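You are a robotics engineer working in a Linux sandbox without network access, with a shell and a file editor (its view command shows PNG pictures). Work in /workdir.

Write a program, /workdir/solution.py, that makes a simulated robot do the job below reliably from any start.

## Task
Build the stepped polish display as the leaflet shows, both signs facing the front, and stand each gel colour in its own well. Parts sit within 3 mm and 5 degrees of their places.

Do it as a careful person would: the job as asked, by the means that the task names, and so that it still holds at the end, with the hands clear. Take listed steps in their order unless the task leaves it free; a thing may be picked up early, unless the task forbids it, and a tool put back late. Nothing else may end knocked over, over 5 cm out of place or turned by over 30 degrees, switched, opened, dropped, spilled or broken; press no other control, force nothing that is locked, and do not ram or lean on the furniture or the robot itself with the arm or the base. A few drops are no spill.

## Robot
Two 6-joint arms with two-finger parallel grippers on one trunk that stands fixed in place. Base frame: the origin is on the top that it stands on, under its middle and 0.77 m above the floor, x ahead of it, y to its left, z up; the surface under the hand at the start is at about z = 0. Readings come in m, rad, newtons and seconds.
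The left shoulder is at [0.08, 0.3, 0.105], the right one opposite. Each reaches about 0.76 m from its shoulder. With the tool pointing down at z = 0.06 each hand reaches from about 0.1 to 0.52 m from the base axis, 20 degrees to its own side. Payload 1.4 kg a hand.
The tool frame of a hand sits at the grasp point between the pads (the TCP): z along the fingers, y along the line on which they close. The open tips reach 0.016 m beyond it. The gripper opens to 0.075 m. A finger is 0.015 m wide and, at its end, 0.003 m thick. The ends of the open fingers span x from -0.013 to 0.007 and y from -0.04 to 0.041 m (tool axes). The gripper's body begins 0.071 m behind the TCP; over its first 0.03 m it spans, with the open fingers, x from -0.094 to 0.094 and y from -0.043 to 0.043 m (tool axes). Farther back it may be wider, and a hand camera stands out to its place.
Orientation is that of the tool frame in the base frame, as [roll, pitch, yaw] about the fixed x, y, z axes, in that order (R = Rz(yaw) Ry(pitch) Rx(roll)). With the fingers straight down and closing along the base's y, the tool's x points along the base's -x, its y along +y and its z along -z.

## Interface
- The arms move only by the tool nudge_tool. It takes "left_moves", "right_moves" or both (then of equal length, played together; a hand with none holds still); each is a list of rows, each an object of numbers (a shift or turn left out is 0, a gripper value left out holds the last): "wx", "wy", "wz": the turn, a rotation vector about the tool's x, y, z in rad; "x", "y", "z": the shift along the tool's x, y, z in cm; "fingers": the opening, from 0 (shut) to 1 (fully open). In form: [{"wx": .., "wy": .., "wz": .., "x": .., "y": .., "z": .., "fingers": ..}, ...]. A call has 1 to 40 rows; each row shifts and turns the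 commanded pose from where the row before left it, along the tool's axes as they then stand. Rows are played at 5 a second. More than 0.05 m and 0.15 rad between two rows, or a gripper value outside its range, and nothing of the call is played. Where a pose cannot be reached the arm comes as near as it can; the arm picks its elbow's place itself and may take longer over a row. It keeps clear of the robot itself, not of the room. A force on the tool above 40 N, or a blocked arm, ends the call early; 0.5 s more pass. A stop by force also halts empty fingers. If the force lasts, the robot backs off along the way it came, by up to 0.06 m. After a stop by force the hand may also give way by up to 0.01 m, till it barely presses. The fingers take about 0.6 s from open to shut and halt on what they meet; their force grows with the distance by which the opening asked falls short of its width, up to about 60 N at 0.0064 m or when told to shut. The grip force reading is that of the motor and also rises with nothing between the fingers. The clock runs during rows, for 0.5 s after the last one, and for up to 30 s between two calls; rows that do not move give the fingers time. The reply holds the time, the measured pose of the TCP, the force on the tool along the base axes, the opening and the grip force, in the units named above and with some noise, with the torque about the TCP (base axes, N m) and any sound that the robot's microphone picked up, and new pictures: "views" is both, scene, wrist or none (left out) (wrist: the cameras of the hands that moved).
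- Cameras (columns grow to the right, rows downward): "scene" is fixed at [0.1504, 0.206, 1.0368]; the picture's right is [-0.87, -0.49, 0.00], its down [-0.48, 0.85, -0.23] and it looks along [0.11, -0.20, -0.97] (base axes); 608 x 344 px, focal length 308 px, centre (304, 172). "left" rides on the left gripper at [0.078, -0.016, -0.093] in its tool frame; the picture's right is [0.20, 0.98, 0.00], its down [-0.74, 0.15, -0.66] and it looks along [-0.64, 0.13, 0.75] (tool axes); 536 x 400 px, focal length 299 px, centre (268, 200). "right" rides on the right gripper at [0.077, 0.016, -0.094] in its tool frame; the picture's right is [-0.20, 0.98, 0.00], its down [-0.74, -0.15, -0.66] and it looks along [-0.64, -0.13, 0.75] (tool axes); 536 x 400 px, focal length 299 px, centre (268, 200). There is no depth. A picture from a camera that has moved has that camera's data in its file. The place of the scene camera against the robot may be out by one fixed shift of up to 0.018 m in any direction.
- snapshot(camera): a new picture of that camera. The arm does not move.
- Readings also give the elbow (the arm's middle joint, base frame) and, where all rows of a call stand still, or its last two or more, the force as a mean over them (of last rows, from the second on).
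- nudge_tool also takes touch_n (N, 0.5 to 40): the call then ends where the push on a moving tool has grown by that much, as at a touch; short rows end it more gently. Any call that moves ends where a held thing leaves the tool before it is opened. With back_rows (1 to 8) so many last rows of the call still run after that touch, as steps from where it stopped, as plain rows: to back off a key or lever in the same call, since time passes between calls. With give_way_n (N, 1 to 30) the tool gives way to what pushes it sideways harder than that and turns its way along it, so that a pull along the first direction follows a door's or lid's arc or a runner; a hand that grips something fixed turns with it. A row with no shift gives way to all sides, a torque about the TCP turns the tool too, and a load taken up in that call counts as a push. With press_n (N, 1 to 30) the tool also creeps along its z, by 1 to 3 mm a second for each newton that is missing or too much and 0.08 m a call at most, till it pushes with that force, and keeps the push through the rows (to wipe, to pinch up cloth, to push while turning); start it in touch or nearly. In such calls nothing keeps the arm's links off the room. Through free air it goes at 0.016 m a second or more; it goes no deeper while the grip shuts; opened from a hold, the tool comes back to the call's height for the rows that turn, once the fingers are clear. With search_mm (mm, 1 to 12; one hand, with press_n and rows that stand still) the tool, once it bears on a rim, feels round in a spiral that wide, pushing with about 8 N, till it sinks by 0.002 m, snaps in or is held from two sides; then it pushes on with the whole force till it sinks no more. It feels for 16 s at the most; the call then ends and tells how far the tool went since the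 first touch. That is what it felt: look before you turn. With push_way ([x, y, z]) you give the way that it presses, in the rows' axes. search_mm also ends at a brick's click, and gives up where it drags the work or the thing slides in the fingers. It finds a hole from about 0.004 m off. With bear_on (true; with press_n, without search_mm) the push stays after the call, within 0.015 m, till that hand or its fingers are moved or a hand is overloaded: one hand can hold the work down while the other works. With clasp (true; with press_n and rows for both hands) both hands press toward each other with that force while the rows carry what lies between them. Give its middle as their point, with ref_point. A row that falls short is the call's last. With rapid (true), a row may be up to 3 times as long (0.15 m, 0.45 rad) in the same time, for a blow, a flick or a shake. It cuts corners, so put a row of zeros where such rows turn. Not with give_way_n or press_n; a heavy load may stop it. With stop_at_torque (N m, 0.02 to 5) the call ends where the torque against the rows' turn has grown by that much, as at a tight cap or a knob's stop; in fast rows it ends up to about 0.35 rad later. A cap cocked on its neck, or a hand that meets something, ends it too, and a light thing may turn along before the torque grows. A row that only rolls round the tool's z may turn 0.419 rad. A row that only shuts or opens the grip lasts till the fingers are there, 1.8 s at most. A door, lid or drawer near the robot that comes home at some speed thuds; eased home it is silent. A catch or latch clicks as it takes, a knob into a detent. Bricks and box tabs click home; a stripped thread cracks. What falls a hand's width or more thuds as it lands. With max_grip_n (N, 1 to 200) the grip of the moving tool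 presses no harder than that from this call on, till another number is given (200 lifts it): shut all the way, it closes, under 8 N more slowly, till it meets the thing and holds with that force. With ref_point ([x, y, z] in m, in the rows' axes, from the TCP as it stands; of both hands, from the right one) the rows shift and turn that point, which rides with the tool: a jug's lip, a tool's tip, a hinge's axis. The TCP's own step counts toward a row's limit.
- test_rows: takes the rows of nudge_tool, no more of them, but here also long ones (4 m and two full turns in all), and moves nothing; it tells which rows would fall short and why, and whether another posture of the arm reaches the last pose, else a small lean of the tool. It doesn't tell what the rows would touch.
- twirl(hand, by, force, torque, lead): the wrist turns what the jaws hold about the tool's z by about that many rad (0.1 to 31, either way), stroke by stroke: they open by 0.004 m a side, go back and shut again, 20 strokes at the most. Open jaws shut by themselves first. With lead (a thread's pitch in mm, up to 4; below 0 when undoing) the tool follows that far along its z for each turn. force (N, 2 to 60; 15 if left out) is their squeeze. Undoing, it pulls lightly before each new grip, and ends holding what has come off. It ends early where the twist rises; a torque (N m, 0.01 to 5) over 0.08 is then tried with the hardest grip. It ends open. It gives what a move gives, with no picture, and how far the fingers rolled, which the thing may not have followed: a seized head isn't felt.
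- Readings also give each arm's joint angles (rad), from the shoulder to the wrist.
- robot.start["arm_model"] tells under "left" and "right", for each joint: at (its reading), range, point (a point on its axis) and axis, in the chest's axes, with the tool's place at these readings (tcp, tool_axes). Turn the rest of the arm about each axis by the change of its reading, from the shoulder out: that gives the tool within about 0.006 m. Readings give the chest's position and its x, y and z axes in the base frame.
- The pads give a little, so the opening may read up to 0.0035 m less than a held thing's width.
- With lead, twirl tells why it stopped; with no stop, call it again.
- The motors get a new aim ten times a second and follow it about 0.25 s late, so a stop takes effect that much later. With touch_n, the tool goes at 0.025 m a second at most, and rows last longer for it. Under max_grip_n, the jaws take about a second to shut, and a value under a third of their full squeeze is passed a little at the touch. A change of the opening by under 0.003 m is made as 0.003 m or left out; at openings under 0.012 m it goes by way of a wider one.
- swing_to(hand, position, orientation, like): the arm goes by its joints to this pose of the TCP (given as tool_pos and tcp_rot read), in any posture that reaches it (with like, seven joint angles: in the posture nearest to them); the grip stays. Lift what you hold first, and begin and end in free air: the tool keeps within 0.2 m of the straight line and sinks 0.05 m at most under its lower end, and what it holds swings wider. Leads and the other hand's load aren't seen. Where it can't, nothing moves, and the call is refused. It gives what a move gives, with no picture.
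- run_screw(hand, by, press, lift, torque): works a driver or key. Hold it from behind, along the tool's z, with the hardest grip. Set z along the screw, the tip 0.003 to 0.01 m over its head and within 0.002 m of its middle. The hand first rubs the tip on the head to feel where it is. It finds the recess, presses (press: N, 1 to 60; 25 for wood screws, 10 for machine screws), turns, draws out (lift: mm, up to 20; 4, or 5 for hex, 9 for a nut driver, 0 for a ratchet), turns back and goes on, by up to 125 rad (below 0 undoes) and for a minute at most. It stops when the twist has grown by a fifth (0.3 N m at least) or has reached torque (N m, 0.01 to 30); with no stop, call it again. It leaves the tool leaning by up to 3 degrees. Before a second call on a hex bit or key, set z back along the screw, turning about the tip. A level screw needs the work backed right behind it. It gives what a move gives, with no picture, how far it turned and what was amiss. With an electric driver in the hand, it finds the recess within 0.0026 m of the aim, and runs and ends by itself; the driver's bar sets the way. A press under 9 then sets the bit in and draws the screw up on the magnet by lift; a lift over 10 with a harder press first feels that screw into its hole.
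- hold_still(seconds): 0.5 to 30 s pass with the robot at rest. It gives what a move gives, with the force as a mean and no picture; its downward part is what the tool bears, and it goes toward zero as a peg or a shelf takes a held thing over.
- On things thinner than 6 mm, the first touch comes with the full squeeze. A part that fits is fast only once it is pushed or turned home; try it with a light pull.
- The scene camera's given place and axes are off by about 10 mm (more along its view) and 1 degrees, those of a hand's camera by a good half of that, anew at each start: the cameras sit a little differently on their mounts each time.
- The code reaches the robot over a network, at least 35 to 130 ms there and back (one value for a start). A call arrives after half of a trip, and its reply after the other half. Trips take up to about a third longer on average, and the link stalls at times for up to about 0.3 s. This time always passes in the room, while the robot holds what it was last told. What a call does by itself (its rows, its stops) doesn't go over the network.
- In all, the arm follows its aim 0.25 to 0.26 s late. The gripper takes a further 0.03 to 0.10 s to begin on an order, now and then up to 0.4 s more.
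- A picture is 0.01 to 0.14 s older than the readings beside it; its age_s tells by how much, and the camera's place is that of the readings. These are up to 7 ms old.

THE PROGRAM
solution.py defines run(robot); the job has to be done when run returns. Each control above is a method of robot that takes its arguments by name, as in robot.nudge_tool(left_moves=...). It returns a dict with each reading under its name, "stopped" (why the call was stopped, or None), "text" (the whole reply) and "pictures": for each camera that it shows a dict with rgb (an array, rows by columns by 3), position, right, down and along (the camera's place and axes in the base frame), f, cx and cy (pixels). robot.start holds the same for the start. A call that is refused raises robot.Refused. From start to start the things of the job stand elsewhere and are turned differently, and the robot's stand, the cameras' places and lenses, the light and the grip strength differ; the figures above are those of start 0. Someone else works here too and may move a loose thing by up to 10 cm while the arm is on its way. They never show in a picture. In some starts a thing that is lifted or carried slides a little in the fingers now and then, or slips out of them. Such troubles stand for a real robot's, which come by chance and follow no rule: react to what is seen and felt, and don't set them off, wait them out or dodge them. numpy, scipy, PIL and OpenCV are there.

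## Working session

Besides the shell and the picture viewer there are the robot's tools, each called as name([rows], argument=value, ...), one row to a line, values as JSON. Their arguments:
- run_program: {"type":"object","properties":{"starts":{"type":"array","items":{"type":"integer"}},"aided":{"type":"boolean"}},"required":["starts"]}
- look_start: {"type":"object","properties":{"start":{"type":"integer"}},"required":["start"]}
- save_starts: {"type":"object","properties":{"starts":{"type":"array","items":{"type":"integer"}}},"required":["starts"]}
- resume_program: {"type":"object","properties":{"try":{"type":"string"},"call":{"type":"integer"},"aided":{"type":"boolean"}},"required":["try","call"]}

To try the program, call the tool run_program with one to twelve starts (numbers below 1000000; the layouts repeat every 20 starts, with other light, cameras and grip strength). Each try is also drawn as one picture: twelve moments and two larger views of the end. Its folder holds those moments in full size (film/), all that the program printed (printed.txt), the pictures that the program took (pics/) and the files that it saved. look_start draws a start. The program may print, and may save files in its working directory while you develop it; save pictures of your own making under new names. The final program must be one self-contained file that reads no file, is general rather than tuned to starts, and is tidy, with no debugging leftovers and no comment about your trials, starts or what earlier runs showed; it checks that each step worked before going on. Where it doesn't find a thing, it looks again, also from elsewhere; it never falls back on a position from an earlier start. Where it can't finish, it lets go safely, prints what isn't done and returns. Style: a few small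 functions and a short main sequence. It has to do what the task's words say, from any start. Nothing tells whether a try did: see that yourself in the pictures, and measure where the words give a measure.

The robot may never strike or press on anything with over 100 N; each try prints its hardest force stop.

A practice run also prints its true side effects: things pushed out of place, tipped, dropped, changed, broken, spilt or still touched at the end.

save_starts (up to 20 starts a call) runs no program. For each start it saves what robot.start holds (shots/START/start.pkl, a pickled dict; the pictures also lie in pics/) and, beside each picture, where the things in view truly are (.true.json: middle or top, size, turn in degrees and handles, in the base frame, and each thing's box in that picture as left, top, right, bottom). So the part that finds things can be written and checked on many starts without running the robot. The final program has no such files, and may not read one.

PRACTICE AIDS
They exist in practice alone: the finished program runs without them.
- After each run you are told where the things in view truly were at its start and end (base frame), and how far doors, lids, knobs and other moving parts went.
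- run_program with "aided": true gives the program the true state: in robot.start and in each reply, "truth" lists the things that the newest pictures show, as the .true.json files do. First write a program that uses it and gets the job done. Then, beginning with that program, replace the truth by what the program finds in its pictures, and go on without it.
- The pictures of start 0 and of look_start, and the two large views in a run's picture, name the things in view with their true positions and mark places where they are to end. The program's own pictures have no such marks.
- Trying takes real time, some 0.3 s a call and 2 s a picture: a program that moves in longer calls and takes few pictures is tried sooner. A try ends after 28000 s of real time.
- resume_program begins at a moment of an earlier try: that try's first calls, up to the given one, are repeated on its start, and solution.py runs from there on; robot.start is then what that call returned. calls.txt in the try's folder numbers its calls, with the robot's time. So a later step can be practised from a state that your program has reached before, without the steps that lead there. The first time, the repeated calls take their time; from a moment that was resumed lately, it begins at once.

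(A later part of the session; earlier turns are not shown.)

```bash
cd /workdir && cat src/d_arm.py src/e_calib.py src/f_way.py
```

```text
# ---------------------------------------------------------------- moving

def tool_reading(reply, name):
    rotation = Rotation.from_euler("xyz", reply[name + "_tcp_rot"]).as_matrix()
    return pose(1000 * np.array(reply[name + "_tool_pos"]), rotation)


def frame(position, axes):
    return pose(1000 * np.array(position), Rotation.from_matrix(np.transpose(axes)).as_matrix())


def camera_reading(picture):
    return frame(picture["position"], [picture["right"], picture["down"], picture["along"]])


class Arm(Body):
    """An arm; as a body it is the true pose of its tool, as far as that is known."""

    def __init__(self, robot, name):
        super().__init__(np.eye(4))
        self.robot, self.name, self.side = robot, name, 1 if name == "left" else -1
        start, joints = robot.start, [0, 1, 3, 4, 5, 6]
        model, chest = start["arm_model"][name], np.array([0, 0, .105])
        self.rest, self.limits = np.array(model["at"])[joints], np.array(model["range"])[joints]
        self.pivots, self.axes = 1000 * (np.array(model["point"])[joints] + chest), np.array(model["axis"])[joints]
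        self.rest_pose = frame(model["tcp"] + chest, model["tool_axes"])
        self.command = tool_reading(start, name)
        self.mount = inv(self.command) @ camera_reading(start["pictures"][name])
        self.camera = Body(self.mount, parent=self)
        self.fingers = [Body(np.eye(4), shape=shape, parent=self) for shape in FINGERS]
        self.gripper = self.fingers + [Body(np.eye(4), shape=WRIST, parent=self),
                                       Body(np.eye(4), shape=CAMERA, parent=self.camera)]
        self.middle = self.solve(tool(340, 300 * self.side, 70))[0]
        self.angles, self.lead, self.expected = self.rest, np.zeros(6), self.local
        self.load = self.grasped = None
        self.adopt(np.zeros(18))
        self.read(start)

    def adopt(self, errors):
        """Take on errors of the joints, the stand and the flange, given in their usual spreads."""
        self.errors, self.bias = errors, errors[:6] * [.8, .4, .5, 2.2, 1.7, 2.8] * DEG
        self.flange = moved(np.eye(4), errors[6:12] * spread((.6, .6, 1.5), (.25, .15, .1)))
        tip = rot((errors[12:15] * [.35, .4, .05] - [0, .45, 0]) * DEG)
        drift = self.forward(self.middle)[0][:3, 3] - tip @ self.forward(self.middle + self.bias)[0][:3, 3]
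        self.stand = pose(drift + errors[15:] * [1.6, 1.4, 1], tip)

    def truly(self, angles):
        return self.stand @ self.forward(angles + self.bias)[0] @ self.flange

    def motors(self, T):
        """The motor angles that bring the tool truly to T, and how far they keep from their limits."""
        angles, solved = self.solve(inv(self.stand) @ T @ inv(self.flange))
        angles = angles - self.bias
        return angles, (np.c_[angles, -angles] - self.limits * [1, -1]).min() if solved else -1

    def forward(self, angles):
        T, pivots, axes = np.eye(4), [], []
        for pivot, axis, angle in zip(self.pivots, self.axes, angles - self.rest):
            pivots.append(apply(T, pivot))
            axes.append(T[:3, :3] @ axis)
            turn = rot(axis * angle)
            T = T @ pose(pivot - turn @ pivot, turn)
        T = T @ self.rest_pose
        return T, np.c_[np.cross(axes, T[:3, 3] - pivots) / 200, axes].T, pivots

    def bearing(self, T):
        x, y = T[:2, 3] - self.pivots[0, :2]
        return np.arctan2(y, x) / DEG

    def solve(self, T):
        """The joint angles for a tool pose, and whether there are any."""
        angles = self.rest + [self.bearing(T) * DEG * self.axes[0, 2], 0, 0, 0, 0, 0]
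        angles[5] += heading(inv(self.forward(angles)[0]) @ T) * DEG * self.axes[5] @ self.rest_pose[:3, 2]
        for _ in range(40):
            now, jacobian, _ = self.forward(angles)
            miss = (offset(now, T).reshape(2, 3) @ now[:3, :3].T / [[200], [1]]).ravel()
            if abs(miss).max() < 1e-5:
                return angles, True
            step = np.linalg.solve(jacobian.T @ jacobian + 1e-4 * np.eye(6), jacobian.T @ miss)
            angles = angles + step * min(1, .4 / abs(step).max())
        return angles, False

    def locate(self, reading):
        """Take a new reading, keeping the correction that the last pictures gave."""
        correction = self.local @ inv(self.expected)
        self.reading, self.angles = reading, self.solve(reading)[0]
        self.expected = self.truly(self.angles)
        self.local = correction @ self.expected

    def read(self, reply):
        self.locate(tool_reading(reply, self.name))
        self.width = 1000 * reply[self.name + "_width"]
        self.force = np.array(reply[self.name + "_contact_force"])
        for body, side in zip(self.fingers, (-1, 1)):
            body.local = at(y=side * self.width / 2)

    def aim(self, T):
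        """The command that should bring the tool truly to T."""
        return self.forward(self.motors(self.expected @ inv(self.local) @ T)[0] + self.lead)[0]

    def learn(self, gain=.6):
        """Lead the joints by more of what they trail their command."""
        lag = self.solve(self.command)[0] - self.angles
        self.lead = np.clip(self.lead + gain * (lag - self.lead), -.09, .09)

    def rows(self, commands):
        twists = [offset(a, b) for a, b in zip([self.command] + commands, commands)]
        return [dict(zip(("x", "y", "z", "wx", "wy", "wz"), map(float, t / [10, 10, 10, 1, 1, 1]))) for t in twists]

    def play(self, commands, opening=None):
        for first in range(0, len(commands), 40):
            rows = self.rows(commands[first:first + 40])
            if opening is not None:
                rows[0]["fingers"] = min(opening / 75, 1)
            reply = self.robot.nudge_tool(**{self.name + "_moves": rows})
            self.read(reply)
            self.command = commands[first:first + 40][-1]
            trouble = reply["stopped"] or reply.get(self.name + " hand out of reach, approached as far as the arm can")
            if trouble:
                LOG('TROUBLE', self.name, trouble[:200], P(self.reading), P(self.command))
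                self.resume()
                raise Failed(f"the {self.name} arm did not get there: {trouble}")

    def resume(self):
        """Make the place where the arm stopped its commanded pose."""
        self.command, self.lead = self.reading, np.zeros(6)
        with contextlib.suppress(self.robot.Refused):
            self.read(self.robot.swing_to(hand=self.name, position=(self.reading[:3, 3] / 1000).tolist(),
                                          orientation=Rotation.from_matrix(self.reading[:3, :3]).as_euler("xyz").tolist()))

    def line(self, start, end, pace):
        """Evenly spaced commands along a straight line, pace mm apart at most."""
        twist = offset(start, end)
        count = int(max(norm(twist[:3]) / pace, norm(twist[3:]) / min(.12, pace / 150))) + 1
        return [moved(start, twist * k / count) for k in range(1, count + 1)]

    def arc(self, *stops):
        """Tool poses that turn all joints evenly from one set of angles to the next, easing in and out."""
        path = []
        for a, b in zip(stops, stops[1:]):
            for count in itertools.count(max(2, int(abs(b - a).max() / .2))):
                shares = np.linspace(0, 1, count + 1)
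                angles = a + np.outer(shares - .1 * np.sin(2 * np.pi * shares), b - a)
                poses = [self.forward(q)[0] for q in angles]
                twists = np.array([offset(p, q) for p, q in zip(poses, poses[1:])])
                if norm(twists[:, :3], axis=1).max() < 40 and norm(twists[:, 3:], axis=1).max() < .145:
                    break
            path += poses[1:]
        return path

    def way(self, goals):
        return self.arc(self.solve(self.command)[0], *[self.motors(goal)[0] for goal in goals])

    def can_reach(self, goals):
        """Whether the robot itself finds these poses in reach, one after the other."""
        commands = self.way(goals[:1])[2::3] + [self.forward(self.motors(goal)[0])[0] for goal in goals]
        text = self.robot.test_rows(**{self.name + "_moves": self.rows(commands)})["text"]
        LOG('TEST', text[:300], P(commands[-1])) if text != 'every row is in reach' else 0
        return "every row is in reach" in text.lower()

    def cloud(self, opening):
        """Points all over the hand, in the tool's axes."""
        return np.vstack([FINGERS[0].cloud - [0, opening / 2, 0], FINGERS[1].cloud + [0, opening / 2, 0],
                          WRIST.cloud, apply(self.camera.local, CAMERA.cloud)])

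    def travel(self, *goals, opening=None):
        """Swing through free air by way of these poses."""
        self.local, self.lead, path = self.expected, np.zeros(6), self.way(goals)
        self.play(path + path[-1:], opening)

    def slide(self, goal, pace=10, opening=None):
        self.play(self.line(self.command, self.aim(goal), pace), opening)

    def settle(self, goal, tolerance=.5, tries=4, pace=6):
        """Work against the joints' friction until the tool is at the goal."""
        for _ in range(tries):
            miss = offset(goal, self.local).reshape(2, 3) @ goal[:3, :3].T * [[1, 1, .4], [80, 80, 80]]
            if norm(miss) < tolerance:
                break
            self.slide(goal, pace)
            self.learn()

    def relax(self):
        """Stop pressing on whatever the hand touches."""
        self.lead = np.zeros(6)
        self.play(self.line(self.command, self.reading, 5))

    def grip(self, opening):
        self.play([self.command] * 3, opening)

    def recall(self, picture, blockers=()):
        """Take the pose that the arm had for this picture."""
        self.locate(camera_reading(picture) @ inv(self.mount))
        return Shot(picture, self.camera, self.gripper[:3] + list(blockers))

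    def still(self, picture):
        """A shot that stays where it was taken when the arm moves on."""
        self.recall(picture)
        hand = Body(self.pose, self.doubt)
        return Shot(picture, Body(self.camera.local, parent=hand),
                    [Body(body.local, shape=body.shape, parent=hand) for body in self.gripper[:3]])

    def picture(self):
        """A picture taken at rest."""
        for _ in range(3):
            picture, before = self.robot.snapshot(camera=self.name)["pictures"][self.name], self.reading
            self.locate(camera_reading(picture) @ inv(self.mount))
            if norm(offset(before, self.reading)[:3]) < .4:
                break
        return picture

    def shot(self, blockers=()):
        return self.recall(self.picture(), blockers)


# ---------------------------------------------------------------- getting to know the arms

def calibrate_camera(arm, pictures):
    """Find where the camera sits on the hand, from the open fingers that all its pictures share."""
    mean = dict(pictures[0], rgb=np.mean([picture["rgb"] for picture in pictures], axis=0))
    shot = Shot(mean, arm.camera, [])
    snap([shot], arm.camera, arm.fingers, grid(*[span(21, 1.5)] * 3), 2)
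    arm.camera.doubt = spread(5, .35)
    fit([shot], arm.fingers, (6, 4, 3, 2, 2))
    arm.camera.doubt = np.zeros(6)
    if min(body.support for body in arm.fingers) < .5:
        raise Failed(f"the {arm.name} camera does not show its fingers")


def calibrate_joints(sightings):
    """Fit the arms' errors to sightings (arm, angles, base seen from the tool); gives the base's pose."""
    arms = list(dict.fromkeys(arm for arm, _, _ in sightings))

    def soften(misses):
        return (misses / (1 + (misses ** 2).mean(-1, keepdims=True) / 6) ** .4).ravel()

    def cost(x):
        own, bases = x.reshape(len(arms), 21), {}
        for arm, values in zip(arms, own):
            arm.adopt(values[3:])
            bases[arm] = at(*values[:2], 0, values[2])
        misses = [offset(bases[arm], arm.truly(angles) @ seen) for arm, angles, seen in sightings]
        return np.r_[soften(misses / spread(.7, .17)), soften(2 * (own[0, :3] - own[-1, :3]) * [1, 1, 3]),
                     own[:, 3:].ravel()]

    guesses = [arm.truly(angles) @ seen for arm, angles, seen in sightings]
    guess = min(guesses, key=lambda T: sum(min(norm(offset(T, U) / spread(3, 1)), 30) for U in guesses))
    x = np.ravel([np.r_[guess[:2, 3], heading(guess), arm.errors] for arm in arms])
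    x = least_squares(cost, x, max_nfev=25).x
    cost(x)
    return at(*x[-21:-19], 0, x[-19])


def calibrate(views):
    """Find the base in these views (arm, picture) and the arms' errors with it; None unless the views agree."""
    sightings, base = {}, None
    for anywhere in (True, False, False):
        for k, (arm, picture) in enumerate(views):
            if k not in sightings:
                shot = arm.recall(picture)
                for thing in find_base(shot)[:1] if anywhere or base is None else [Body(base, spread(15, 3), BASE)]:
                    if hone([shot], thing, 15, () if anywhere else (.6, -.6)) > .92 and thing.seen > 300:
                        sightings[k] = arm, arm.angles, inv(arm.pose) @ thing.pose
        if sightings:
            base = calibrate_joints(list(sightings.values()))
    misses = [norm(offset(base, arm.truly(angles) @ seen)[:3]) for arm, angles, seen in sightings.values()]
    seen_by = [arm for arm, _, _ in sightings.values()]
    LOG('calibration', np.array(misses))
    return base if min(seen_by.count(arm) for arm, _ in views) > 2 and max(misses) < 6 else None


def find_base(shot, doubt=spread(25, 5)):
    places = grid(np.arange(130, 460, 6), span(160, 6), [0])
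    return search([shot], BASE, places, np.arange(-180, 180, 4.), doubt, 5, 6)


# ---------------------------------------------------------------- finding a way

class Cell:
    """The arms and all that is known of the things on the table."""

    def __init__(self, robot):
        self.left, self.right = self.arms = Arm(robot, "left"), Arm(robot, "right")
        self.base, self.lane, self.loose, self.built, self.vacated = None, None, [], {}, []

    @property
    def things(self):
        return [thing for thing in [self.base, *self.built.values(), *self.loose] if thing]

    @property
    def display(self):
        return [self.base, *self.built.values()]

    def other(self, arm):
        return self.right if arm is self.left else self.left

    def without(self, *bodies):
        return [thing for thing in self.things if thing not in bodies]

    def shot(self, arm):
        return arm.shot(self.things + self.other(arm).gripper)


def clearances(cloud, poses, things):
    """How near these points of a hand come to the table, the robot and the things at each pose, up to 20 mm."""
    things = things + [Body(at(80, y), shape=SHOULDER) for y in (-300, 300)]
    placed = [(inv(thing.pose), thing.shape, apply(thing.pose, thing.shape.corners)) for thing in things]
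    boxes = np.array([(corners.min(0) - 20, corners.max(0) + 20) for _, _, corners in placed])
    for T in poses:
        points = apply(T, cloud)
        near = ((boxes[:, 0] < points.max(0)) & (boxes[:, 1] > points.min(0))).all(1)
        yield min([20, points[:, 2].min()] + [shape.distance(apply(back, points))
                                              for back, shape, _ in itertools.compress(placed, near)])


def rate(arm, poses, opening, obstacles, least=2):
    """How awkward these poses are for the arm: infinite if out of reach or too near to something."""
    slack = min(arm.motors(T)[1] for T in poses)
    room = min(clearances(arm.cloud(opening), poses, obstacles)) if slack > .02 + .01 * least else least
    return -min(slack / .2, 1) - 2 * min(room / 10, 1) if room > least else np.inf


def choose(cell, options):
    """The plan of the cheapest option (cost, arm, poses, plan) that the robot finds in reach; the other arm parks."""
    for cost, arm, poses, plan in sorted(options, key=lambda option: option[0])[:12]:
        if cost < np.inf:
            park(cell, cell.other(arm))
            if arm.can_reach(poses):
                LOG('chose', arm.name, cost, P(poses[-1]))
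                return plan


def raised(arm, T, rise, back):
    """The pose higher and nearer to the arm's foot, leaning as much more as its reach needs."""
    T = pose(up(rise)[:3, 3] + back * (arm.pivots[0] - T[:3, 3]) * [1, 1, 0]) @ T
    for lean in (0, 10, 20, 30):
        leaning = moved(T, [0, 0, 0, 0, -lean * DEG, 0])
        if arm.motors(leaning)[1] > .04:
            break
    return leaning


def go(cell, arm, goal, opening=None):
    """Swing to the goal by the shortest of several ways that keeps the hand and its load clear."""
    cloud = arm.cloud(max(arm.width, opening or 0))
    if arm.load:
        cloud = np.vstack([cloud] + [apply(inv(arm.pose) @ up(-sag) @ arm.load.pose, arm.load.shape.cloud)
                                     for sag in (0, 10)])
    obstacles, ends = cell.without(arm.load), (arm.expected, goal)
    rooms, best, way = list(clearances(cloud, ends, obstacles)), -7, None
    detours = [(0, 0), (30, 0), (60, 0), (100, 0), (30, .25), (70, .25), (120, .25), (150, 0), (60, .45), (150, .4)]
    for pair in sorted(itertools.product(detours, repeat=2), key=lambda pair: np.sum(np.multiply(pair, [1, 300]))):
        stops = [raised(arm, T, *detour) for T, detour in zip(ends, pair) if detour[0]] + [goal]
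        solved = [arm.motors(T) for T in stops]
        if min(slack for _, slack in solved) <= 0:
            continue
        angles, margin = [arm.angles] + [q for q, _ in solved], np.inf
        poses = [arm.truly(q) for a, b in zip(angles, angles[1:])
                 for q in np.linspace(a, b, int(50 * abs(b - a).max()) + 2)]
        for T, room in zip(poses, clearances(cloud, poses, obstacles)):
            wanted = min(15, *[r - 1 + .15 * norm((T - end)[:3, 3]) for r, end in zip(rooms, ends)])
            margin = min(margin, room - wanted if room > min(3, min(rooms) - 1) else -np.inf)
            if margin <= best:
                break
        if margin > best:
            best, way = margin, stops
        if best >= 0:
            break
    LOG('go', arm.name, P(ends[0]), P(goal), best, np.round(rooms)) if best < 0 else 0
    if way is None:
        raise Failed(f"no free way for the {arm.name} hand")
    arm.travel(*way, opening=opening)


def mirrored(arm, x, y, z, yaw, lean):
    """A pose of the left hand, or its mirror image for the right one."""
    return tool(x, arm.side * y, z, -arm.side * yaw, lean)


def park(cell, arm):
    place = mirrored(arm, 230, 300, 200, 10, 22)
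    if norm(offset(arm.pose, place) / spread(25, 8)) > 1:
        go(cell, arm, place)


def view_from(cell, views, opening):
    """A shot from the handiest of these poses, by either free hand."""
    plan = choose(cell, [(rate(arm, [T], opening, cell.things) + .01 * k, arm, [T], (arm, T))
                         for k, T in enumerate(views) for arm in cell.arms if not arm.load])
    if not plan:
        raise Failed("no hand can look there")
    go(cell, *plan, opening)
    return cell.shot(plan[0])
```

```bash
cd /workdir && cat src/g_find.py src/h_hand.py
```

```text
# ---------------------------------------------------------------- the kinds of parts, and finding them

@dataclasses.dataclass
class Feel:
    """One step of feeling a part into its seat."""
    end: int  # 1 for the end that is far from the camera, -1 for the near one
    rim: float  # height over the seat at which that end may catch
    advance: float = 0  # how far the part first moves along itself
    along: float = 1  # how widely it searches along
    across: float = 1  # and across


@dataclasses.dataclass
class Kind:
    shape: Shape
    count: int
    floor: float  # height of its foot while it is loose
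    yaws: np.ndarray  # turns to search for
    turns: tuple  # turns that leave it as it was
    grasps: list  # poses of the hand on it, each with a cost
    width: float  # of the closed hand
    opening: float
    half: float  # from its middle to the ends that are felt in
    feels: list
    loose: np.ndarray  # doubt of its pose while loose
    snug: np.ndarray  # and once seated
    play: float = 2  # and of its place along the jaws
    slope: float = 7  # how much higher the near end is held
    shy: float = 0  # how far it keeps to the front on its way down
    trust: float = .6  # the share of its edges that a picture must show

    @property
    def depth(self):
        return self.feels[0].rim


LYING = spread((8, 8, 0), (0, 0, 2.5))
PANELS = Kind(PANEL, 2, floor=4, yaws=np.arange(0, 360, 5.), turns=(0,),
              grasps=[(tool(0, -11, 48, 90, 30), 0), (tool(0, 22, 58, 90, 45), 1.2)],
              width=5.5, opening=22, half=80, slope=8, feels=[Feel(1, 10, -3, .3), Feel(-1, 10, 6.5, 0)],
              loose=spread((8, 8, .3), (.1, 3, 2.5)), snug=spread(.25, (.1, 2, .15)))
SHELVES = Kind(SHELF, 3, floor=12, yaws=np.arange(0, 180, 4.), turns=(0, 180),
               grasps=[(tool(x, 0, 19, 0, lean), .02 * abs(x) + .01 * lean)
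                       for x in (-21, 0, 21, 42, 63) for lean in (0, 12, 24)],
               width=41.5, opening=54, half=95, shy=8, feels=[Feel(1, 16), Feel(-1, 16)],
               loose=LYING, snug=spread((.8, .3, .2), (.3, .1, .15)))
HEADERS = Kind(HEADER, 1, floor=4, yaws=np.arange(0, 180, 3.), turns=(0,),
               grasps=[(tool(0, 0, 46, yaw, lean), .02 * lean) for yaw in (0, 180) for lean in (15, 25, 35)],
               width=3.5, opening=20, half=95, play=.3,
               feels=[Feel(1, 30, -5.5, 0, 1.3), Feel(-1, 30, 0, 0, 1.3), Feel(1, 10, 5.5, 2.5, 0), Feel(-1, 10, 0, 1.5, 0)],
               loose=spread((8, 8, .3), (3, .1, 2.5)), snug=spread((.7, .3, .2), (1.5, .1, .15)))
PRICES = Kind(PRICE, 1, floor=4, yaws=np.arange(0, 180, 6.), turns=(0,),
              grasps=[(tool(0, 0, 36, yaw, lean), .01 * lean) for yaw in (0, 180) for lean in (0, 12, 24)],
              width=3.5, opening=14, half=40, play=1, slope=6, trust=.45, feels=[Feel(1, 10, -4, .3), Feel(-1, 10, 7.5, 0)],
              loose=spread((8, 8, .3), (3, .1, 2.5)), snug=spread(.3, (1, .3, .4)))
BOTTLES = Kind(BOTTLE, 12, floor=4, yaws=np.zeros(1), turns=range(0, 360, 15),
               grasps=[(tool(0, 0, 60, 0, lean), .1 * abs(lean - 30)) for lean in (0, 28, 35)],
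               width=16.5, opening=34, half=14, slope=0, shy=4, feels=[Feel(1, 12)],
               loose=spread((6, 6, .5), 0), snug=spread(.6, (.5, .5, 0)))
SIDE_VIEWS = ((260, 170, 230, 26, -105), (260, 210, 230, 26, -70), (260, 370, 230, 26, -105),
              (200, 450, 230, 26, 105), (270, 330, 230, 26, 80), (230, 300, 215, 18, 0))


def showing(shot, thing, spots):
    """The pixels of those spots of the thing that nothing else hides."""
    points = apply(thing.pose, spots)
    return shot.index(points[shot.in_view(points, skip=thing)])


def lettering(shots, sign):
    """How much lettering the pictures show on the sign's front, less that on its back."""
    total = 0
    for shot in shots:
        eye = apply(inv(sign.pose), shot.camera.pose[:3, 3])
        letters = shot.coloured(is_lettered)[showing(shot, sign, sign.shape.looks[is_lettered])]
        total -= (letters - .2).sum() * eye[1] / norm(eye)
    return total


def colour_misses(shots, bottle, names):
    """How unlike each of the named colours the bottle looks."""
    spots = grid((-3, 3), (-3, 3), (20, 28, 50, 58, 66))
    pixels = np.vstack([shot.image[showing(shot, bottle, spots)] for shot in shots])
    seen = np.median(pixels, 0) if len(pixels) else np.full(3, 128)
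    return [norm(np.log((seen + 15) / np.add(COLOURS[name], 15))) ** 2 for name in names]


def overlaps(thing, other):
    return other.shape.distance(apply(inv(other.pose) @ thing.pose, [thing.shape.cloud.mean(0)])) < 15


def identify(cell, shots, side):
    """Add the loose things that these shots show on one side of the table."""
    known, hands = cell.things, [shot.blockers for shot in shots]
    for kind in (PANELS, SHELVES, BOTTLES, HEADERS, PRICES):
        wanted = kind.count - sum(thing.shape is kind.shape for thing in cell.things)
        step = 4 if kind is BOTTLES else 6
        places = grid(np.arange(130, 520, step), side * np.arange(60, 660, step), [kind.floor])
        for thing in search(shots, kind.shape, places, kind.yaws, kind.loose, 3, wanted and wanted + 5):
            if wanted and thing.merit > .42 and not any(overlaps(thing, other) for other in cell.things):
                cell.loose.append(thing)
                wanted -= 1
        for shot, hand in zip(shots, hands):
            shot.blockers = hand + cell.things
    new = cell.without(*known)
    for thing in new:
        if is_lettered in thing.shape.looks and lettering(shots, thing) < 0:
            thing.local = thing.local @ at(yaw=180)
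    bottles = [thing for thing in new if thing.shape is BOTTLE]
    names = [name for name in COLOURS if all(thing.colour != name for thing in known)]
    misses = np.reshape([colour_misses(shots, bottle, names) for bottle in bottles], (len(bottles), len(names)))
    for i, j in zip(*linear_sum_assignment(misses)):
        bottles[i].colour = names[j]
    LOG('found', *['\n   %s %s %.2f' % (NAME(t), P(t.pose), t.merit) for t in new], shots=shots[:3], things=new)


def take_stock(cell, arm, shift=0):
    """Look over this arm's side of the table from several places, and note afresh what is there."""
    park(cell, cell.other(arm))
    shots = []
    for x, y, z, lean, roll in SIDE_VIEWS:
        place = at(x - abs(shift) / 2, arm.side * (y + shift), z)
        view = tool(*place[:3, 3], arm.bearing(place), lean) @ at(yaw=arm.side * roll)
        if rate(arm, [view], 75, cell.things) < -2:
            go(cell, arm, view, 75)
            shots.append(arm.still(arm.picture()))
    cell.loose = [thing for thing in cell.loose if thing.parent or thing.pose[1, 3] * arm.side < 0]
    identify(cell, shots, arm.side)


def find(cell, kind, colour):
    """The loose parts of this kind; looks again and from elsewhere if none is known."""
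    for shift, arm in itertools.product((0, -45, 45), cell.arms[::-1]):
        parts = [thing for thing in cell.loose if thing.shape is kind.shape and thing.colour == colour]
        if parts:
            return [part for part in parts if part.parent] or parts
        take_stock(cell, arm, shift)
    raise Failed("it was not found")


def read_sign(cell, kind, sign):
    """Look at a sign's face, to learn where its ends are and which side is lettered."""
    views = [level(sign.pose) @ at(yaw=side + turn) @ tool(0, -back, z, 90, lean)
             for turn in (0, -30, 30) for side in (0, 180) for back, z, lean in ((35, 100, 25), (90, 65, 35))]
    shot = view_from(cell, views, 75)
    sign.doubt = np.maximum(sign.doubt, kind.loose)
    hone([shot], sign, 24)
    LOG('read', P(sign.pose), sign.support, sign.seen, lettering([shot], sign), shots=[shot], things=[sign])
    if sign.support < kind.trust:
        raise Failed("it is not where it was")
    if lettering([shot], sign) < 0:
        sign.local = sign.local @ at(yaw=180)
    sign.doubt = spread((kind.play, 2, .3), (1.5, .1, 1))


# ---------------------------------------------------------------- taking and placing

def reach_for(cell, arm, thing, grasp, opening, trust=.6):
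    """Bring the open hand down to the grasp, looking twice on the way."""
    go(cell, arm, up(50) @ thing.pose @ grasp, opening)
    for reach, rise in ((15, 20), (4, 11)):
        shot = cell.shot(arm)
        hone([shot], thing, reach)
        LOG('reach', P(thing.pose), thing.support, thing.seen, shots=[shot], things=[thing])
        if thing.support < trust:
            raise Failed("it is not where it was")
        arm.settle(up(rise) @ thing.pose @ grasp, .8, 1 + 2 * (rise < 20))
    arm.slide(thing.pose @ grasp, 4)


def take(arm, thing, grasp, width, opening, play=2):
    """Close the hand; the thing then rides in the jaws, where it can only slide and pivot between the pads."""
    arm.grip(0)
    slip = offset(thing.pose @ grasp, arm.pose)
    LOG('take', arm.width, slip / spread(1, 1))
    if abs(arm.width - width) > 3.2:
        arm.grip(opening)
        raise Failed("the fingers missed it")
    upright = inv(grasp) @ level(grasp)
    jaws = Body(moved(np.eye(4), -slip * [1, 0, 1, 0, 1, 0]) @ upright, spread((play, .12, 2), (.15, 2, .15)), parent=arm)
    thing.local, thing.doubt, thing.parent, thing.home = inv(grasp @ upright), np.zeros(6), jaws, None
    arm.load, arm.grasped = thing, (arm.pose, arm.width, opening)


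def see_load(cell, arm):
    """Fit the held part, which may have slid and pivoted between the pads, until it rests; gives the last shot."""
    part, jaws = arm.load, arm.load.parent
    pivots = [[0, angle * DEG, 0] for angle in sorted(span(16, 4), key=abs)]
    shifts = grid(span(min(12, 6 * jaws.doubt[0]), 1.5), [0], np.arange(-27, 12, 1.5))
    for _ in range(3):
        shot, was = cell.shot(arm), jaws.local
        best_fit([shot], [part], jaws, pivots, shifts)
        LOG('held', part.support, part.seen, offset(was, jaws.local) / spread(1, 1), shots=[shot], things=[part])
        if norm(offset(was, jaws.local)[:3]) < 3:
            break
    return shot


def let_go(arm, opening, doubt):
    """Open the hand, at first only so far that the part cannot topple as it comes free."""
    arm.relax()
    arm.load.attach(None, doubt)
    arm.load = None
    arm.grip(arm.width + 2)
    LOG('  eased', arm.width)
    arm.grip(opening)


def holding(arm, T):
    """The tool pose that brings the held thing to T."""
    return T @ inv(arm.load.pose) @ arm.pose


def displaced(seat, tip, far, near):
    """The pose that leaves a part's ends, at plus and minus tip, this far from their places."""
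    return seat @ pose(np.add(far, near) / 2, rot(np.cross(tip, np.subtract(far, near)) / (2 * tip @ tip)))


def astray(part, seat, point):
    """How far this point of the part is from its place, in the seat's axes."""
    return apply(inv(seat) @ part.pose, point) - point


def peck(arm, seat, end, rim, spots, poses):
    """Lower one end of the held part at spot after spot until it sinks past the rim."""
    bias = np.zeros(2)
    for spot in spots:
        lifted, pressed = (arm.aim(holding(arm, poses(np.r_[spot + bias, rim + z]))) for z in (2.5, -4))
        arm.play(arm.line(arm.command, lifted, 4) + [lifted] + arm.line(lifted, pressed, 2.3))
        miss = astray(arm.load, seat, end)
        LOG('    peck', miss - [0, 0, rim], spot, arm.force)
        if not -1.3 < miss[2] - rim < 3:
            return miss[2] < rim
        bias = np.clip(bias + .5 * (spot - miss[:2]), -2, 2)
    return False


def push_home(arm, seat, tip):
    """Press the held part down where it stands, harder and with more of a wiggle until it is home."""
    for extra, wiggle, gap in ((2, 0, 1.2), (4, 0, 1.8), (6, 1.5, 2.5), (8, 2.5, 5)):
        ends = [astray(arm.load, seat, end) * [1, 1, 0] - [0, 0, extra] for end in (tip, -tip)]
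        goal = arm.aim(holding(arm, displaced(seat, tip, *ends)))
        round_it = [pose(point) @ goal for point in circle(0, wiggle, 0, 8) if wiggle]
        arm.play(arm.line(arm.command, goal, 3) + round_it + [goal])
        LOG('  push', astray(arm.load, seat, tip), astray(arm.load, seat, -tip), arm.force)
        if max(astray(arm.load, seat, end)[2] for end in (tip, -tip)) < gap:
            return True
    return False


def line_up(cell, arm, kind, seat, tip):
    """Bring the held part just over its seat, by sight."""
    part, slope = arm.load, np.array([0, 0, kind.slope])
    front = -(inv(seat()) @ cell.base.pose)[:3, 1] * kind.shy
    for height, shyness in ((7, .3), (3, .05)):
        shot = see_load(cell, arm)
        if height == 7:
            align(shot, cell.base, cell.display)
        fit([shot], cell.display + [part])
        if support(cell.display) < .5:
            raise Failed("the display is not where it was")
        LOG('align', offset(seat(), part.pose) / spread(1, 1), [round(t.support, 2) for t in cell.display + [part]], shots=[shot], things=cell.display + [part])
        hover = kind.feels[0].advance * tip / kind.half + shyness * front + [0, 0, kind.depth + height]
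        arm.settle(holding(arm, displaced(seat(), tip, hover, hover + slope)), .6, 2)


def insert(cell, arm, kind, seat, scatter):
    """Line the held part up, feel its far end in, then its near end, and push it home."""
    facing = (inv(arm.load.pose) @ arm.pose)[:3, 0] * [-1, -1, 0]
    facing = facing / norm(facing)
    tip, (x, y), turns = kind.half * facing, facing[:2], np.arange(20)
    line_up(cell, arm, kind, seat, tip)
    seat, far = seat(), np.zeros(3)
    spiral = scatter * turns[:, None] ** .5 * np.c_[np.cos(2.4 * turns), np.sin(2.4 * turns)]
    for feel in kind.feels:
        def poses(spot):
            if feel.end > 0:
                return displaced(seat, tip, spot, spot + [0, 0, kind.slope])
            return displaced(seat, tip, np.r_[far[:2], feel.rim - 6] + facing * (facing @ (spot - far)), spot)

        spots = far[:2] + (spiral * [feel.along, feel.across] + [feel.advance, 0]) @ [[x, y], [-y, x]]
        if not peck(arm, seat, feel.end * tip, feel.rim, spots, poses):
            return False
        far = astray(arm.load, seat, tip)
    return push_home(arm, seat, tip)


def align(shot, base, mates):
    """Shift the display to where this shot shows it."""
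    snap([shot], base, mates, grid(span(8, 1), span(8, 1), [0]), 2)


def approaches(arm, kind, T, grasp, rise, obstacles, least=2):
    """An option for each way round in which the hand can come down on a part at T."""
    for turn in kind.turns:
        poses = [up(z) @ T @ at(yaw=turn) @ grasp for z in (rise, rise / 2, 0)]
        twist = abs(wrap(heading(poses[0]) + 180 - arm.bearing(poses[0])))
        yield rate(arm, poses, kind.opening, obstacles, least) + (twist / 120) ** 2, arm, poses, at(yaw=turn)


def plan_grasp(cell, kind, parts, seat):
    """The handiest of these parts, with an arm and a grasp that also suit the seat."""
    for arm in sorted(cell.arms, key=lambda arm: -arm.side * parts[0].pose[1, 3]):
        options = []
        for grasp, cost in kind.grasps:
            cost += min(way[0] for way in approaches(arm, kind, seat, grasp, kind.depth + 20, cell.without(*parts)))
            options += [(cost + own, arm, poses, (arm, part, turn, grasp)) for part in parts if cost < np.inf
                        for own, _, poses, turn in approaches(arm, kind, part.pose, grasp, 50, cell.without(part))]
        plan = choose(cell, options)
        if plan:
            return plan


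def pick_up(cell, kind, arm, part, turn, grasp):
    part.attach(None, part.doubt)
    part.local = part.local @ turn
    reach_for(cell, arm, part, grasp, kind.opening, kind.trust)
    take(arm, part, grasp, kind.width, kind.opening, kind.play)
    cell.vacated.append((kind.shape, level(part.pose)))
    arm.slide(up(16) @ arm.pose, 4)
    arm.slide(up(24) @ arm.pose)
    shot = see_load(cell, arm)
    LOG('colour', part.colour, sorted(zip(np.round(colour_misses([shot], part, COLOURS), 2), COLOURS))[:3]) if part.colour else 0
    return arm


def set_down(cell, arm, kind, spot):
    """Stand the held part on a free spot."""
    part = arm.load
    go(cell, arm, holding(arm, up(30) @ spot))
    arm.settle(holding(arm, up(10) @ spot), 1, 2)
    arm.slide(holding(arm, up(-1) @ spot), 3)
    let_go(arm, kind.opening, kind.loose)
    part.local = at(*part.pose[:2, 3], spot[2, 3], heading(part.pose))
    arm.slide(up(40) @ arm.pose, 8)


def fetch(cell, kind, parts, seat):
    """Pick up one of these parts for the seat, moving it first if it lies awkwardly; gives the arm."""
    part = parts[0]
    if isinstance(kind.shape, Sign):
        read_sign(cell, kind, part)
    plan = plan_grasp(cell, kind, parts, seat)
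    spots = [spot for shape, spot in cell.vacated if shape is kind.shape and kind in (SHELVES, BOTTLES)]
    spots += [cell.base.pose @ at(x, -138) for x in (65, 0, -65) if kind is BOTTLES]
    for spot in sorted(spots, key=lambda spot: -norm(spot[:2, 3] - [80, -300]) if kind is BOTTLES else spot[0, 3]):
        if plan:
            break
        if min(clearances(part.shape.cloud, [up(13) @ spot], cell.without(part))) > 12:
            move = plan_grasp(cell, kind, [part], spot)
            if move:
                set_down(cell, pick_up(cell, kind, *move), kind, spot @ move[2])
                plan = plan_grasp(cell, kind, [part], seat)
    if not plan:
        raise Failed("no grasp fits")
    return pick_up(cell, kind, *plan)


def place(cell, arm, kind, seat):
    """Put the held part in its seat and let go."""
    part = arm.load
    turn = choose(cell, approaches(arm, kind, seat(), inv(part.pose) @ arm.pose, kind.depth + 20, cell.without(part), -1))
    if turn is None:
        raise Failed("its place is out of reach")
    above = pose(cell.base.pose[:3, :3] @ [0, -kind.shy, kind.depth + 20])
    go(cell, arm, holding(arm, above @ seat() @ turn))
    for scatter in (.42, .6, .8):
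        if insert(cell, arm, kind, lambda: seat() @ turn, scatter):
            let_go(arm, kind.opening, kind.loose)
            part.local = seat()
            arm.slide(up(kind.depth + 20) @ arm.pose, 8)
            return
        arm.slide(up(kind.depth + 10 - astray(part, seat(), np.zeros(3))[2]) @ arm.pose, 4)
        arm.slide(holding(arm, above @ seat() @ turn), 4)
    raise Failed("it did not go in")
```

```bash
cd /workdir && cat src/i_base.py src/j_job.py; cat dev.py lg.sh mo.py slips.py
```

```text
# ---------------------------------------------------------------- the base

SURVEY = ((205, 125, 165, 48, 12), (190, 140, 125, 45, 26), (220, 70, 130, 5, 5),
          (171, 45, 150, 81, 19), (290, 125, 125, 105, 0), (270, 70, 150, 155, -32))
OVERVIEW = ((205, 125, 215, 48, 16), (200, 60, 215, 10, 18), (280, 170, 215, 80, 18))


def survey(cell):
    """Look at the middle of the table with both hands; gives the base and the free lane it lies in."""
    arms, views = cell.arms, []
    for arm in arms:
        park(cell, arm)
    for arm in arms:
        for view in SURVEY:
            arm.travel(mirrored(arm, *view))
            views.append((arm, arm.picture()))
        park(cell, arm)
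        calibrate_camera(arm, [picture for owner, picture in views if owner is arm])
    resting = [arm.reading for arm in arms]
    base = calibrate(views)
    lane = None if base is None else free_lane(views, base[1, 3])
    for arm, reading in zip(arms, resting):
        arm.locate(reading)
    if base is None:
        raise Failed("the base was not found")
    for arm in arms:
        arm.doubt = spread(1.5, .35)
    cell.base, cell.lane = Body(base, LYING, BASE), lane


def locate_base(cell):
    """Look for the base, with all that stands on it, from above."""
    base, mates = cell.base, cell.display
    for view, arm in itertools.product(OVERVIEW, [arm for arm in cell.arms if not arm.load]):
        park(cell, cell.other(arm))
        go(cell, arm, mirrored(arm, *view), 75)
        shot, was = cell.shot(arm), base.local
        for guess in [was] + [level(thing.pose) for thing in find_base(shot, LYING)[:3]]:
            base.local = guess
            align(shot, base, mates)
            fit([shot], mates)
            LOG('locate', P(base.pose), base.support, base.seen, support(mates), shots=[shot], things=mates)
            if support(mates) > .75 and sum(mate.seen for mate in mates) > 200:
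                return
        base.local = was
    raise Failed("the base was not found")


def free_lane(views, middle):
    """The right and left limits of the bare wood between the trays."""
    across, wood = np.arange(-300, 300, 2.), []
    points = grid(across, np.arange(220, 400, 6), [4])[:, [1, 0, 2]]
    for arm, picture in views:
        shot = arm.recall(picture)
        r, g, b = shot.image[shot.index(points)].T
        wood.append(np.where(shot.in_view(points), np.where((r > 1.15 * b) & (g > b), 1, -1), 0))
    taken = across[(np.sum(wood, 0).reshape(len(across), -1) < 0).mean(1) > .3]
    return max([-300, *taken[taken < middle - 80]]), min([300, *taken[taken > middle + 80]])


def rim_grasps():
    """One finger in a long slot and one outside the base."""
    for side, y, facing, lean in itertools.product((-1, 1), (8, -45, 60), (90, -90), (0, 15)):
        yield tool(side * 109.25, y, 25, facing, lean), .02 * lean + .004 * abs(y - 8)


def plan_stroke(cell, start, goal, pivot):
    """The arm, grasp and way that bring the base nearest to its goal in one go."""
    turn = wrap(heading(goal) - heading(start))
    turns = [turn + 90 * k for k in sorted(range(-4, 5), key=lambda k: abs(wrap(90 * k))) if abs(turn + 90 * k) < 215]
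    for turn in turns:
        way, options = [start, up(55) @ start], []
        if abs(turn) > 12:
            way += [at(*pivot, 55, heading(start) + share * turn) for share in np.linspace(0, 1, 7)]
        way += [at(*goal[:2, 3], height, heading(start) + turn) for height in (55, 0)]
        for arm, (grasp, cost) in itertools.product(cell.arms, rim_grasps()):
            poses = [T @ grasp for T in way[1:2] + way]
            options.append((cost + rate(arm, poses, 26, cell.loose), arm, poses, (arm, grasp, way)))
        plan = choose(cell, options)
        if plan:
            return plan
    raise Failed("the base cannot be reached")


def turn_base(cell):
    """Set the base down between the trays with its front to the robot."""
    base, lane = cell.base, cell.lane
    goal = at(255, np.clip(np.clip(np.mean(lane), -40, 30), lane[0] + 130, lane[1] - 130), 0, -90)
    pivot = 255, max(lane[0] + 166, np.mean(lane))
    for _ in range(5):
        if norm(offset(base.pose, goal) / spread(10, 4)) < 1:
            base.doubt = spread((2, 2, 0), (0, 0, .7))
            return
        arm, grasp, way = plan_stroke(cell, base.pose, goal, pivot)
        reach_for(cell, arm, base, grasp, 25.5)
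        take(arm, base, grasp, 21.5, 25.5)
        for start, end in zip(way[:-2], way[1:-1]):
            count = int(norm(offset(start, end) / spread(25, 16))) + 1
            for k in range(1, count + 1):
                arm.slide(moved(start, offset(start, end) * k / count) @ grasp)
                arm.learn(1)
        arm.lead = np.zeros(6)
        arm.slide(way[-1] @ grasp, 5)
        let_go(arm, 25.5, LYING)
        base.local = at(*base.pose[:2, 3], 0, heading(base.pose))
        arm.slide(up(50) @ arm.pose, 10)
        if hone([cell.shot(arm)], base, 12) < .7:
            raise Failed("the base is not where it was put")
    raise Failed("the base did not come to its place")


# ---------------------------------------------------------------- the job

ROWS = "front shelf", "middle shelf", "back shelf"
SIDES = "left side panel", "right side panel"
LEAFLET = (  # stage by stage, each part's name, kind, place on the base, and the parts that carry it
    [(name, PANELS, at(x, 8, 6), ()) for name, x in zip(SIDES, (-95, 95))],
    [(name, SHELVES, at(0, y + 8, z + 6), SIDES) for name, (y, z) in zip(ROWS, STEPS)],
    [("header sign", HEADERS, at(0, 77, 141), SIDES), ("price sign", PRICES, at(0, -87, 6), ())],
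    [(name, BOTTLES, at(x, STEPS[row][0] + 8, STEPS[row][1] + 10), (ROWS[row],))
     for name, (row, x) in zip(COLOURS, itertools.product((2, 1, 0), WELLS))])
FRONT_VIEWS = tool(0, -20, 205, 90, 35), tool(-75, -75, 150, 50, 25), tool(75, -75, 150, 130, 25)


def seat_of(cell, kind, home, carriers):
    """A place on the base, shifted with the parts that carry it."""
    shifts = []
    for part in (cell.built[name] for name in carriers):
        point = apply(inv(part.home), home[:3, 3] + [0, 0, kind.depth])
        point[0] *= part.shape is SHELF
        shifts.append(apply(part.local, point) - apply(part.home, point))
    return cell.base.pose @ pose(np.mean(shifts or [np.zeros(3)], 0)) @ home


def view_display(cell, view):
    """A shot from this place over the base, with the display fitted to it."""
    shot = view_from(cell, [cell.base.pose @ at(y=-back) @ view for back in (0, 20, 40)], 20)
    align(shot, cell.base, cell.display)
    fit([shot], cell.display)
    LOG('view', [round(t.support, 2) for t in cell.display], shots=[shot], things=cell.display)
    return shot


def sits(cell, shot, name, kind):
    """Whether the shot shows this part in its place; where it shows it otherwise, the part is put there."""
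    part = cell.built[name]
    if part.seen > 30 and part.support < .8:
        stray = Body(part.local, spread(3, 3), part.shape, cell.base)
        if hone([shot], stray, 10, (1, -1, 2, -2)) > max(part.support + .15, kind.trust):
            part.local, part.support = stray.local, stray.support
    misfit = norm(apply(part.local, part.shape.corners) - apply(part.home, part.shape.corners), axis=1).max()
    LOG('  sits', name, part.support, part.seen, misfit, offset(part.home, part.local) / spread(1, 1), lettering([shot], part) if is_lettered in part.shape.looks else '', sorted(zip(np.round(colour_misses([shot], part, COLOURS), 2), COLOURS))[:2] if part.colour else '')
    return part.seen > 30 and part.support > kind.trust and misfit < 3.5


def confirm(cell, steps, *shots):
    """See that these parts are in their places; one that no view shows there counts as loose again."""
    sightings = {}
    for shot in itertools.chain(shots, (view_display(cell, view) for view in FRONT_VIEWS)):
        steps = [step for step in steps if not sits(cell, shot, *step[:2])]
        if not steps:
            return
        for name, kind, *_ in steps:
            part = cell.built[name]
            if part.support > max(kind.trust, sightings.get(name, [0])[0]):
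                sightings[name] = part.support, part.local
            part.local = part.home
    for name, *_ in steps:
        part = cell.built.pop(name)
        part.attach(cell.base if name in sightings else None, spread(2, 2))
        part.local = sightings[name][1] if name in sightings else part.local
        cell.loose.append(part)
    raise Failed(f"the {name} does not sit in its place")


def build(cell, name, kind, home, carriers):
    """Fetch a part, put it in its place, and see that it stays there."""
    seat = functools.partial(seat_of, cell, kind, home, carriers)
    LOG('=====', name)
    arm = next((arm for arm in cell.arms if arm.load), None)
    arm = arm or fetch(cell, kind, find(cell, kind, name if kind is BOTTLES else None), seat())
    part = arm.load
    place(cell, arm, kind, seat)
    part.attach(cell.base, kind.snug, home)
    cell.loose.remove(part)
    cell.built[name] = part
    shot = cell.shot(arm)
    align(shot, cell.base, cell.display)
    fit([shot], cell.display)
    LOG('free', shots=[shot], things=cell.display)
    confirm(cell, [(name, kind)], shot)


def complete(cell, stage):
    for step in stage:
        if step[0] not in cell.built:
            build(cell, *step)
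    confirm(cell, stage)


def withdraw(cell, arm):
    """Lift the hand out of where it was working, and note if its load is gone."""
    if arm.load and arm.width < arm.grasped[1] - 2:
        cell.loose = [thing for thing in cell.loose if thing is not arm.load]
        arm.load.attach(None, LYING)
        arm.load = None
        arm.grip(arm.grasped[2])
    for rise in (20, 20):
        if rate(arm, [up(rise) @ arm.pose], arm.width, []) < np.inf:
            arm.slide(up(rise) @ arm.pose, 6)
    park(cell, arm)


def recover(cell):
    """After a mishap, get the hands clear and look at everything afresh."""
    for arm in cell.arms:
        withdraw(cell, arm)
    if cell.base:
        if cell.base.parent is None:
            locate_base(cell)
        for arm in cell.arms[::-1]:
            if not arm.load:
                take_stock(cell, arm)


def persist(cell, action, *arguments):
    """Do a step, and try again while it goes wrong no more than four times without progress."""
    setbacks = []
    while True:
        try:
            if setbacks:
                recover(cell)
            return action(cell, *arguments)
        except Failed as trouble:
            LOG('FAILED', action.__name__, trouble)
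            setbacks.append(len(cell.built))
            if setbacks.count(setbacks[-1]) > 4:
                raise


def put_back(cell, arm):
    """Return the hand's load to where it was taken from."""
    place, _, opening = arm.grasped
    go(cell, arm, up(40) @ place)
    arm.settle(up(16) @ place, .6, 3)
    arm.slide(place, 3)
    let_go(arm, opening, LYING)


def finish(cell):
    """Leave both hands empty and clear of the work."""
    for arm in cell.arms:
        with contextlib.suppress(Failed, arm.robot.Refused):
            if arm.load:
                withdraw(cell, arm)
            if arm.load:
                put_back(cell, arm)
            withdraw(cell, arm)


def run(robot):
    cell = Cell(robot)
    try:
        persist(cell, survey)
        for arm in cell.arms[::-1]:
            persist(cell, take_stock, arm)
        persist(cell, turn_base)
        for stage in LEAFLET:
            persist(cell, complete, stage)
        print("The display is finished.")
    except (Failed, robot.Refused) as trouble:
        missing = [name for stage in LEAFLET for name, *_ in stage if name not in cell.built]
        print(f"Stopped, because {trouble}. Not done:", ", ".join(missing) or "the last check")
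    finish(cell)
import glob,pickle,time,json,sys
for f in sorted(glob.glob('/workdir/src/*.py')): exec(compile(open(f).read(),f,'exec'))
from mont import mont
np.set_printoptions(precision=2,suppress=True,linewidth=200)
def overlay(shot,things,s=1.5,gamma=1):
    im=cv2.resize((255*(shot.rgb/255)**gamma).astype(np.uint8),None,fx=s,fy=s,interpolation=cv2.INTER_CUBIC).copy()
    for t in things:
        r=shot.edges(t)
        if not len(r):continue
        px,n=shot.trace(t.pose,r);m=shot.match(t.pose,r,2);ok=(m[2]>.1)&(abs(((m[0]-px)*n).sum(1))<.9)
        for u,o in zip(px,ok): cv2.circle(im,tuple(np.round(((u+.5)*s-.5)*16).astype(int)),10,(0,255,0) if o else (255,0,0),-1,cv2.LINE_AA,4)
    return im

class R: pass
def truth(st):
    d={'things':list({(t['name'],tuple(t['centre'])):t for f in glob.glob(f'/workdir/shots/{st%20}/pics/*.true.json') for t in json.load(open(f))['things']}.values())}
    return [(t['name'],at(1000*t['centre'][0],1000*t['centre'][1],1000*t['foot_top_z'][0],t['yaw'])) for t in d['things']]
def P(T): return '(%.1f %.1f %.1f y%.1f t%.1f)'%(*T[:3,3],heading(T),tilt(T))
def load_cal(run,st,sel=None):
    import os
    start,log=pickle.load(open(f'/workdir/runs/{run:03d}_start{st}/log.pkl','rb'))
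    r=R();r.start=start;arms=[Arm(r,n) for n in ('left','right')];f=f'/workdir/runs/{run:03d}_start{st}/cal.pkl'
    if not os.path.exists(f):
        sel=sel or [0,1,3,8,12,14]
        for a in arms: calibrate_camera(a,[log[a.name][k] for k in sel])
        base,who=calibrate([(a,log[a.name][k]) for a in arms for k in sel])
        pickle.dump((base,[(a.errors,a.camera.local) for a in arms]),open(f,'wb'))
    base,c=pickle.load(open(f,'rb'))
    for a,(e,cam) in zip(arms,c): a.adopt(e);a.camera.local=cam
    return arms,log,base
def LOG(*a,**k): pass
def NAME(t): return t.colour or [n for n in ('PANEL','SHELF','HEADER','PRICE','BOTTLE','BASE') if globals()[n] is t.shape][0]
def pics_of(run):
    out=[]
    for f in sorted(glob.glob(f'/workdir/runs/{run}/pics/*.png'),key=lambda f:int(f.split('/')[-1].split('_')[0])):
        d=json.load(open(f[:-4]+'.json'));d['rgb']=cv2.imread(f)[...,::-1].copy();d['file']=f;out.append(d)
    return out
def pic_for(run,pics,k):
    o=cv2.resize(cv2.imread(f'/workdir/runs/{run}/o{k:03d}.jpg')[...,::-1],(67,50),interpolation=cv2.INTER_AREA).astype(float)
    for p in pics:
        if 'small' not in p: p['small']=cv2.resize(p['rgb'],(67,50),interpolation=cv2.INTER_AREA).astype(float)
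    return min(pics,key=lambda p:abs(p['small']-o).mean())

def scenes(run):
    import os
    out={};f=open(f'/workdir/runs/{run}/scenes.pkl','rb');ixf=f'/workdir/runs/{run}/sums.pkl'
    if not os.path.exists(ixf): pickle.dump({int(cv2.imread(p).sum()):p for p in glob.glob(f'/workdir/runs/{run}/pics/*.png')},open(ixf,'wb'))
    sums=pickle.load(open(ixf,'rb'))
    while True:
        try: d=pickle.load(f)
        except EOFError: return out
        d['file']=sums.get(d['sum']);out[d['k']]=d
def scene(d):
    sh=lambda n:None if n is None else FINGERS[int(n[1])] if n[0]=='F' else globals()[n]
    bs=[Body(l,db,sh(n)) for l,db,n,*_ in d['bodies']]
    for b,(_,_,_,p,h,c,su,se) in zip(bs,d['bodies']): b.parent=None if p is None else bs[p];b.home,b.colour,b.support,b.seen=h,c,su,se
    return Shot(dict(rgb=cv2.imread(d['file'])[...,::-1].copy(),f=d['f'],cx=d['c'][0],cy=d['c'][1]),bs[d['cam']],[bs[i] for i in d['blockers']]),[bs[i] for i in d['things']]
def sheet(ims,cols=2,f='v/m.png'):
    while len(ims)%cols: ims.append(0*ims[0])
    cv2.imwrite(f,np.vstack([np.hstack(ims[i:i+cols]) for i in range(0,len(ims),cols)])[...,::-1])
#!/bin/bash
# lg.sh RUN PATTERN N
grep -v '^   [a-zA-Z]* (' runs/$1/log.txt | grep -A${3:-40} -m1 -e "$2" | cut -c1-${4:-150}
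import sys,cv2,numpy as np
run=sys.argv[1];ims=[cv2.imread(f'runs/{run}/o{int(k):03d}.jpg') for k in sys.argv[2:]]
ims=[cv2.putText(im,k,(8,28),0,1,(0,255,255),2) for im,k in zip(ims,sys.argv[2:])]
cols=2 if len(ims)<=4 else 3
if len(ims)>4: ims=[cv2.resize(i,None,fx=.667,fy=.667,interpolation=cv2.INTER_AREA) for i in ims]
while len(ims)%cols: ims.append(0*ims[0])
cv2.imwrite('v/m.png',np.vstack([np.hstack(ims[i:i+cols]) for i in range(0,len(ims),cols)]))
import sys,re,glob
for r in sorted(sum([glob.glob('runs/%s*'%a) for a in sys.argv[1:]],[])):
    try: L=open(r+'/log.txt').read().split('\n')
    except FileNotFoundError: continue
    name=''
    for l in L:
        if '=====' in l: name=l[7:]
        if re.match(r'#\d+ held',l):
            v=[float(x) for x in re.findall(r'-?\d+\.\d*',l)]
            if v[0]<.55 or max(abs(x) for x in v[1:])>3: print(r[5:],name,l.strip())
        if re.search('FAILED|TROUBLE|CRASH',l): print(r[5:],name,l.strip()[:150])
```

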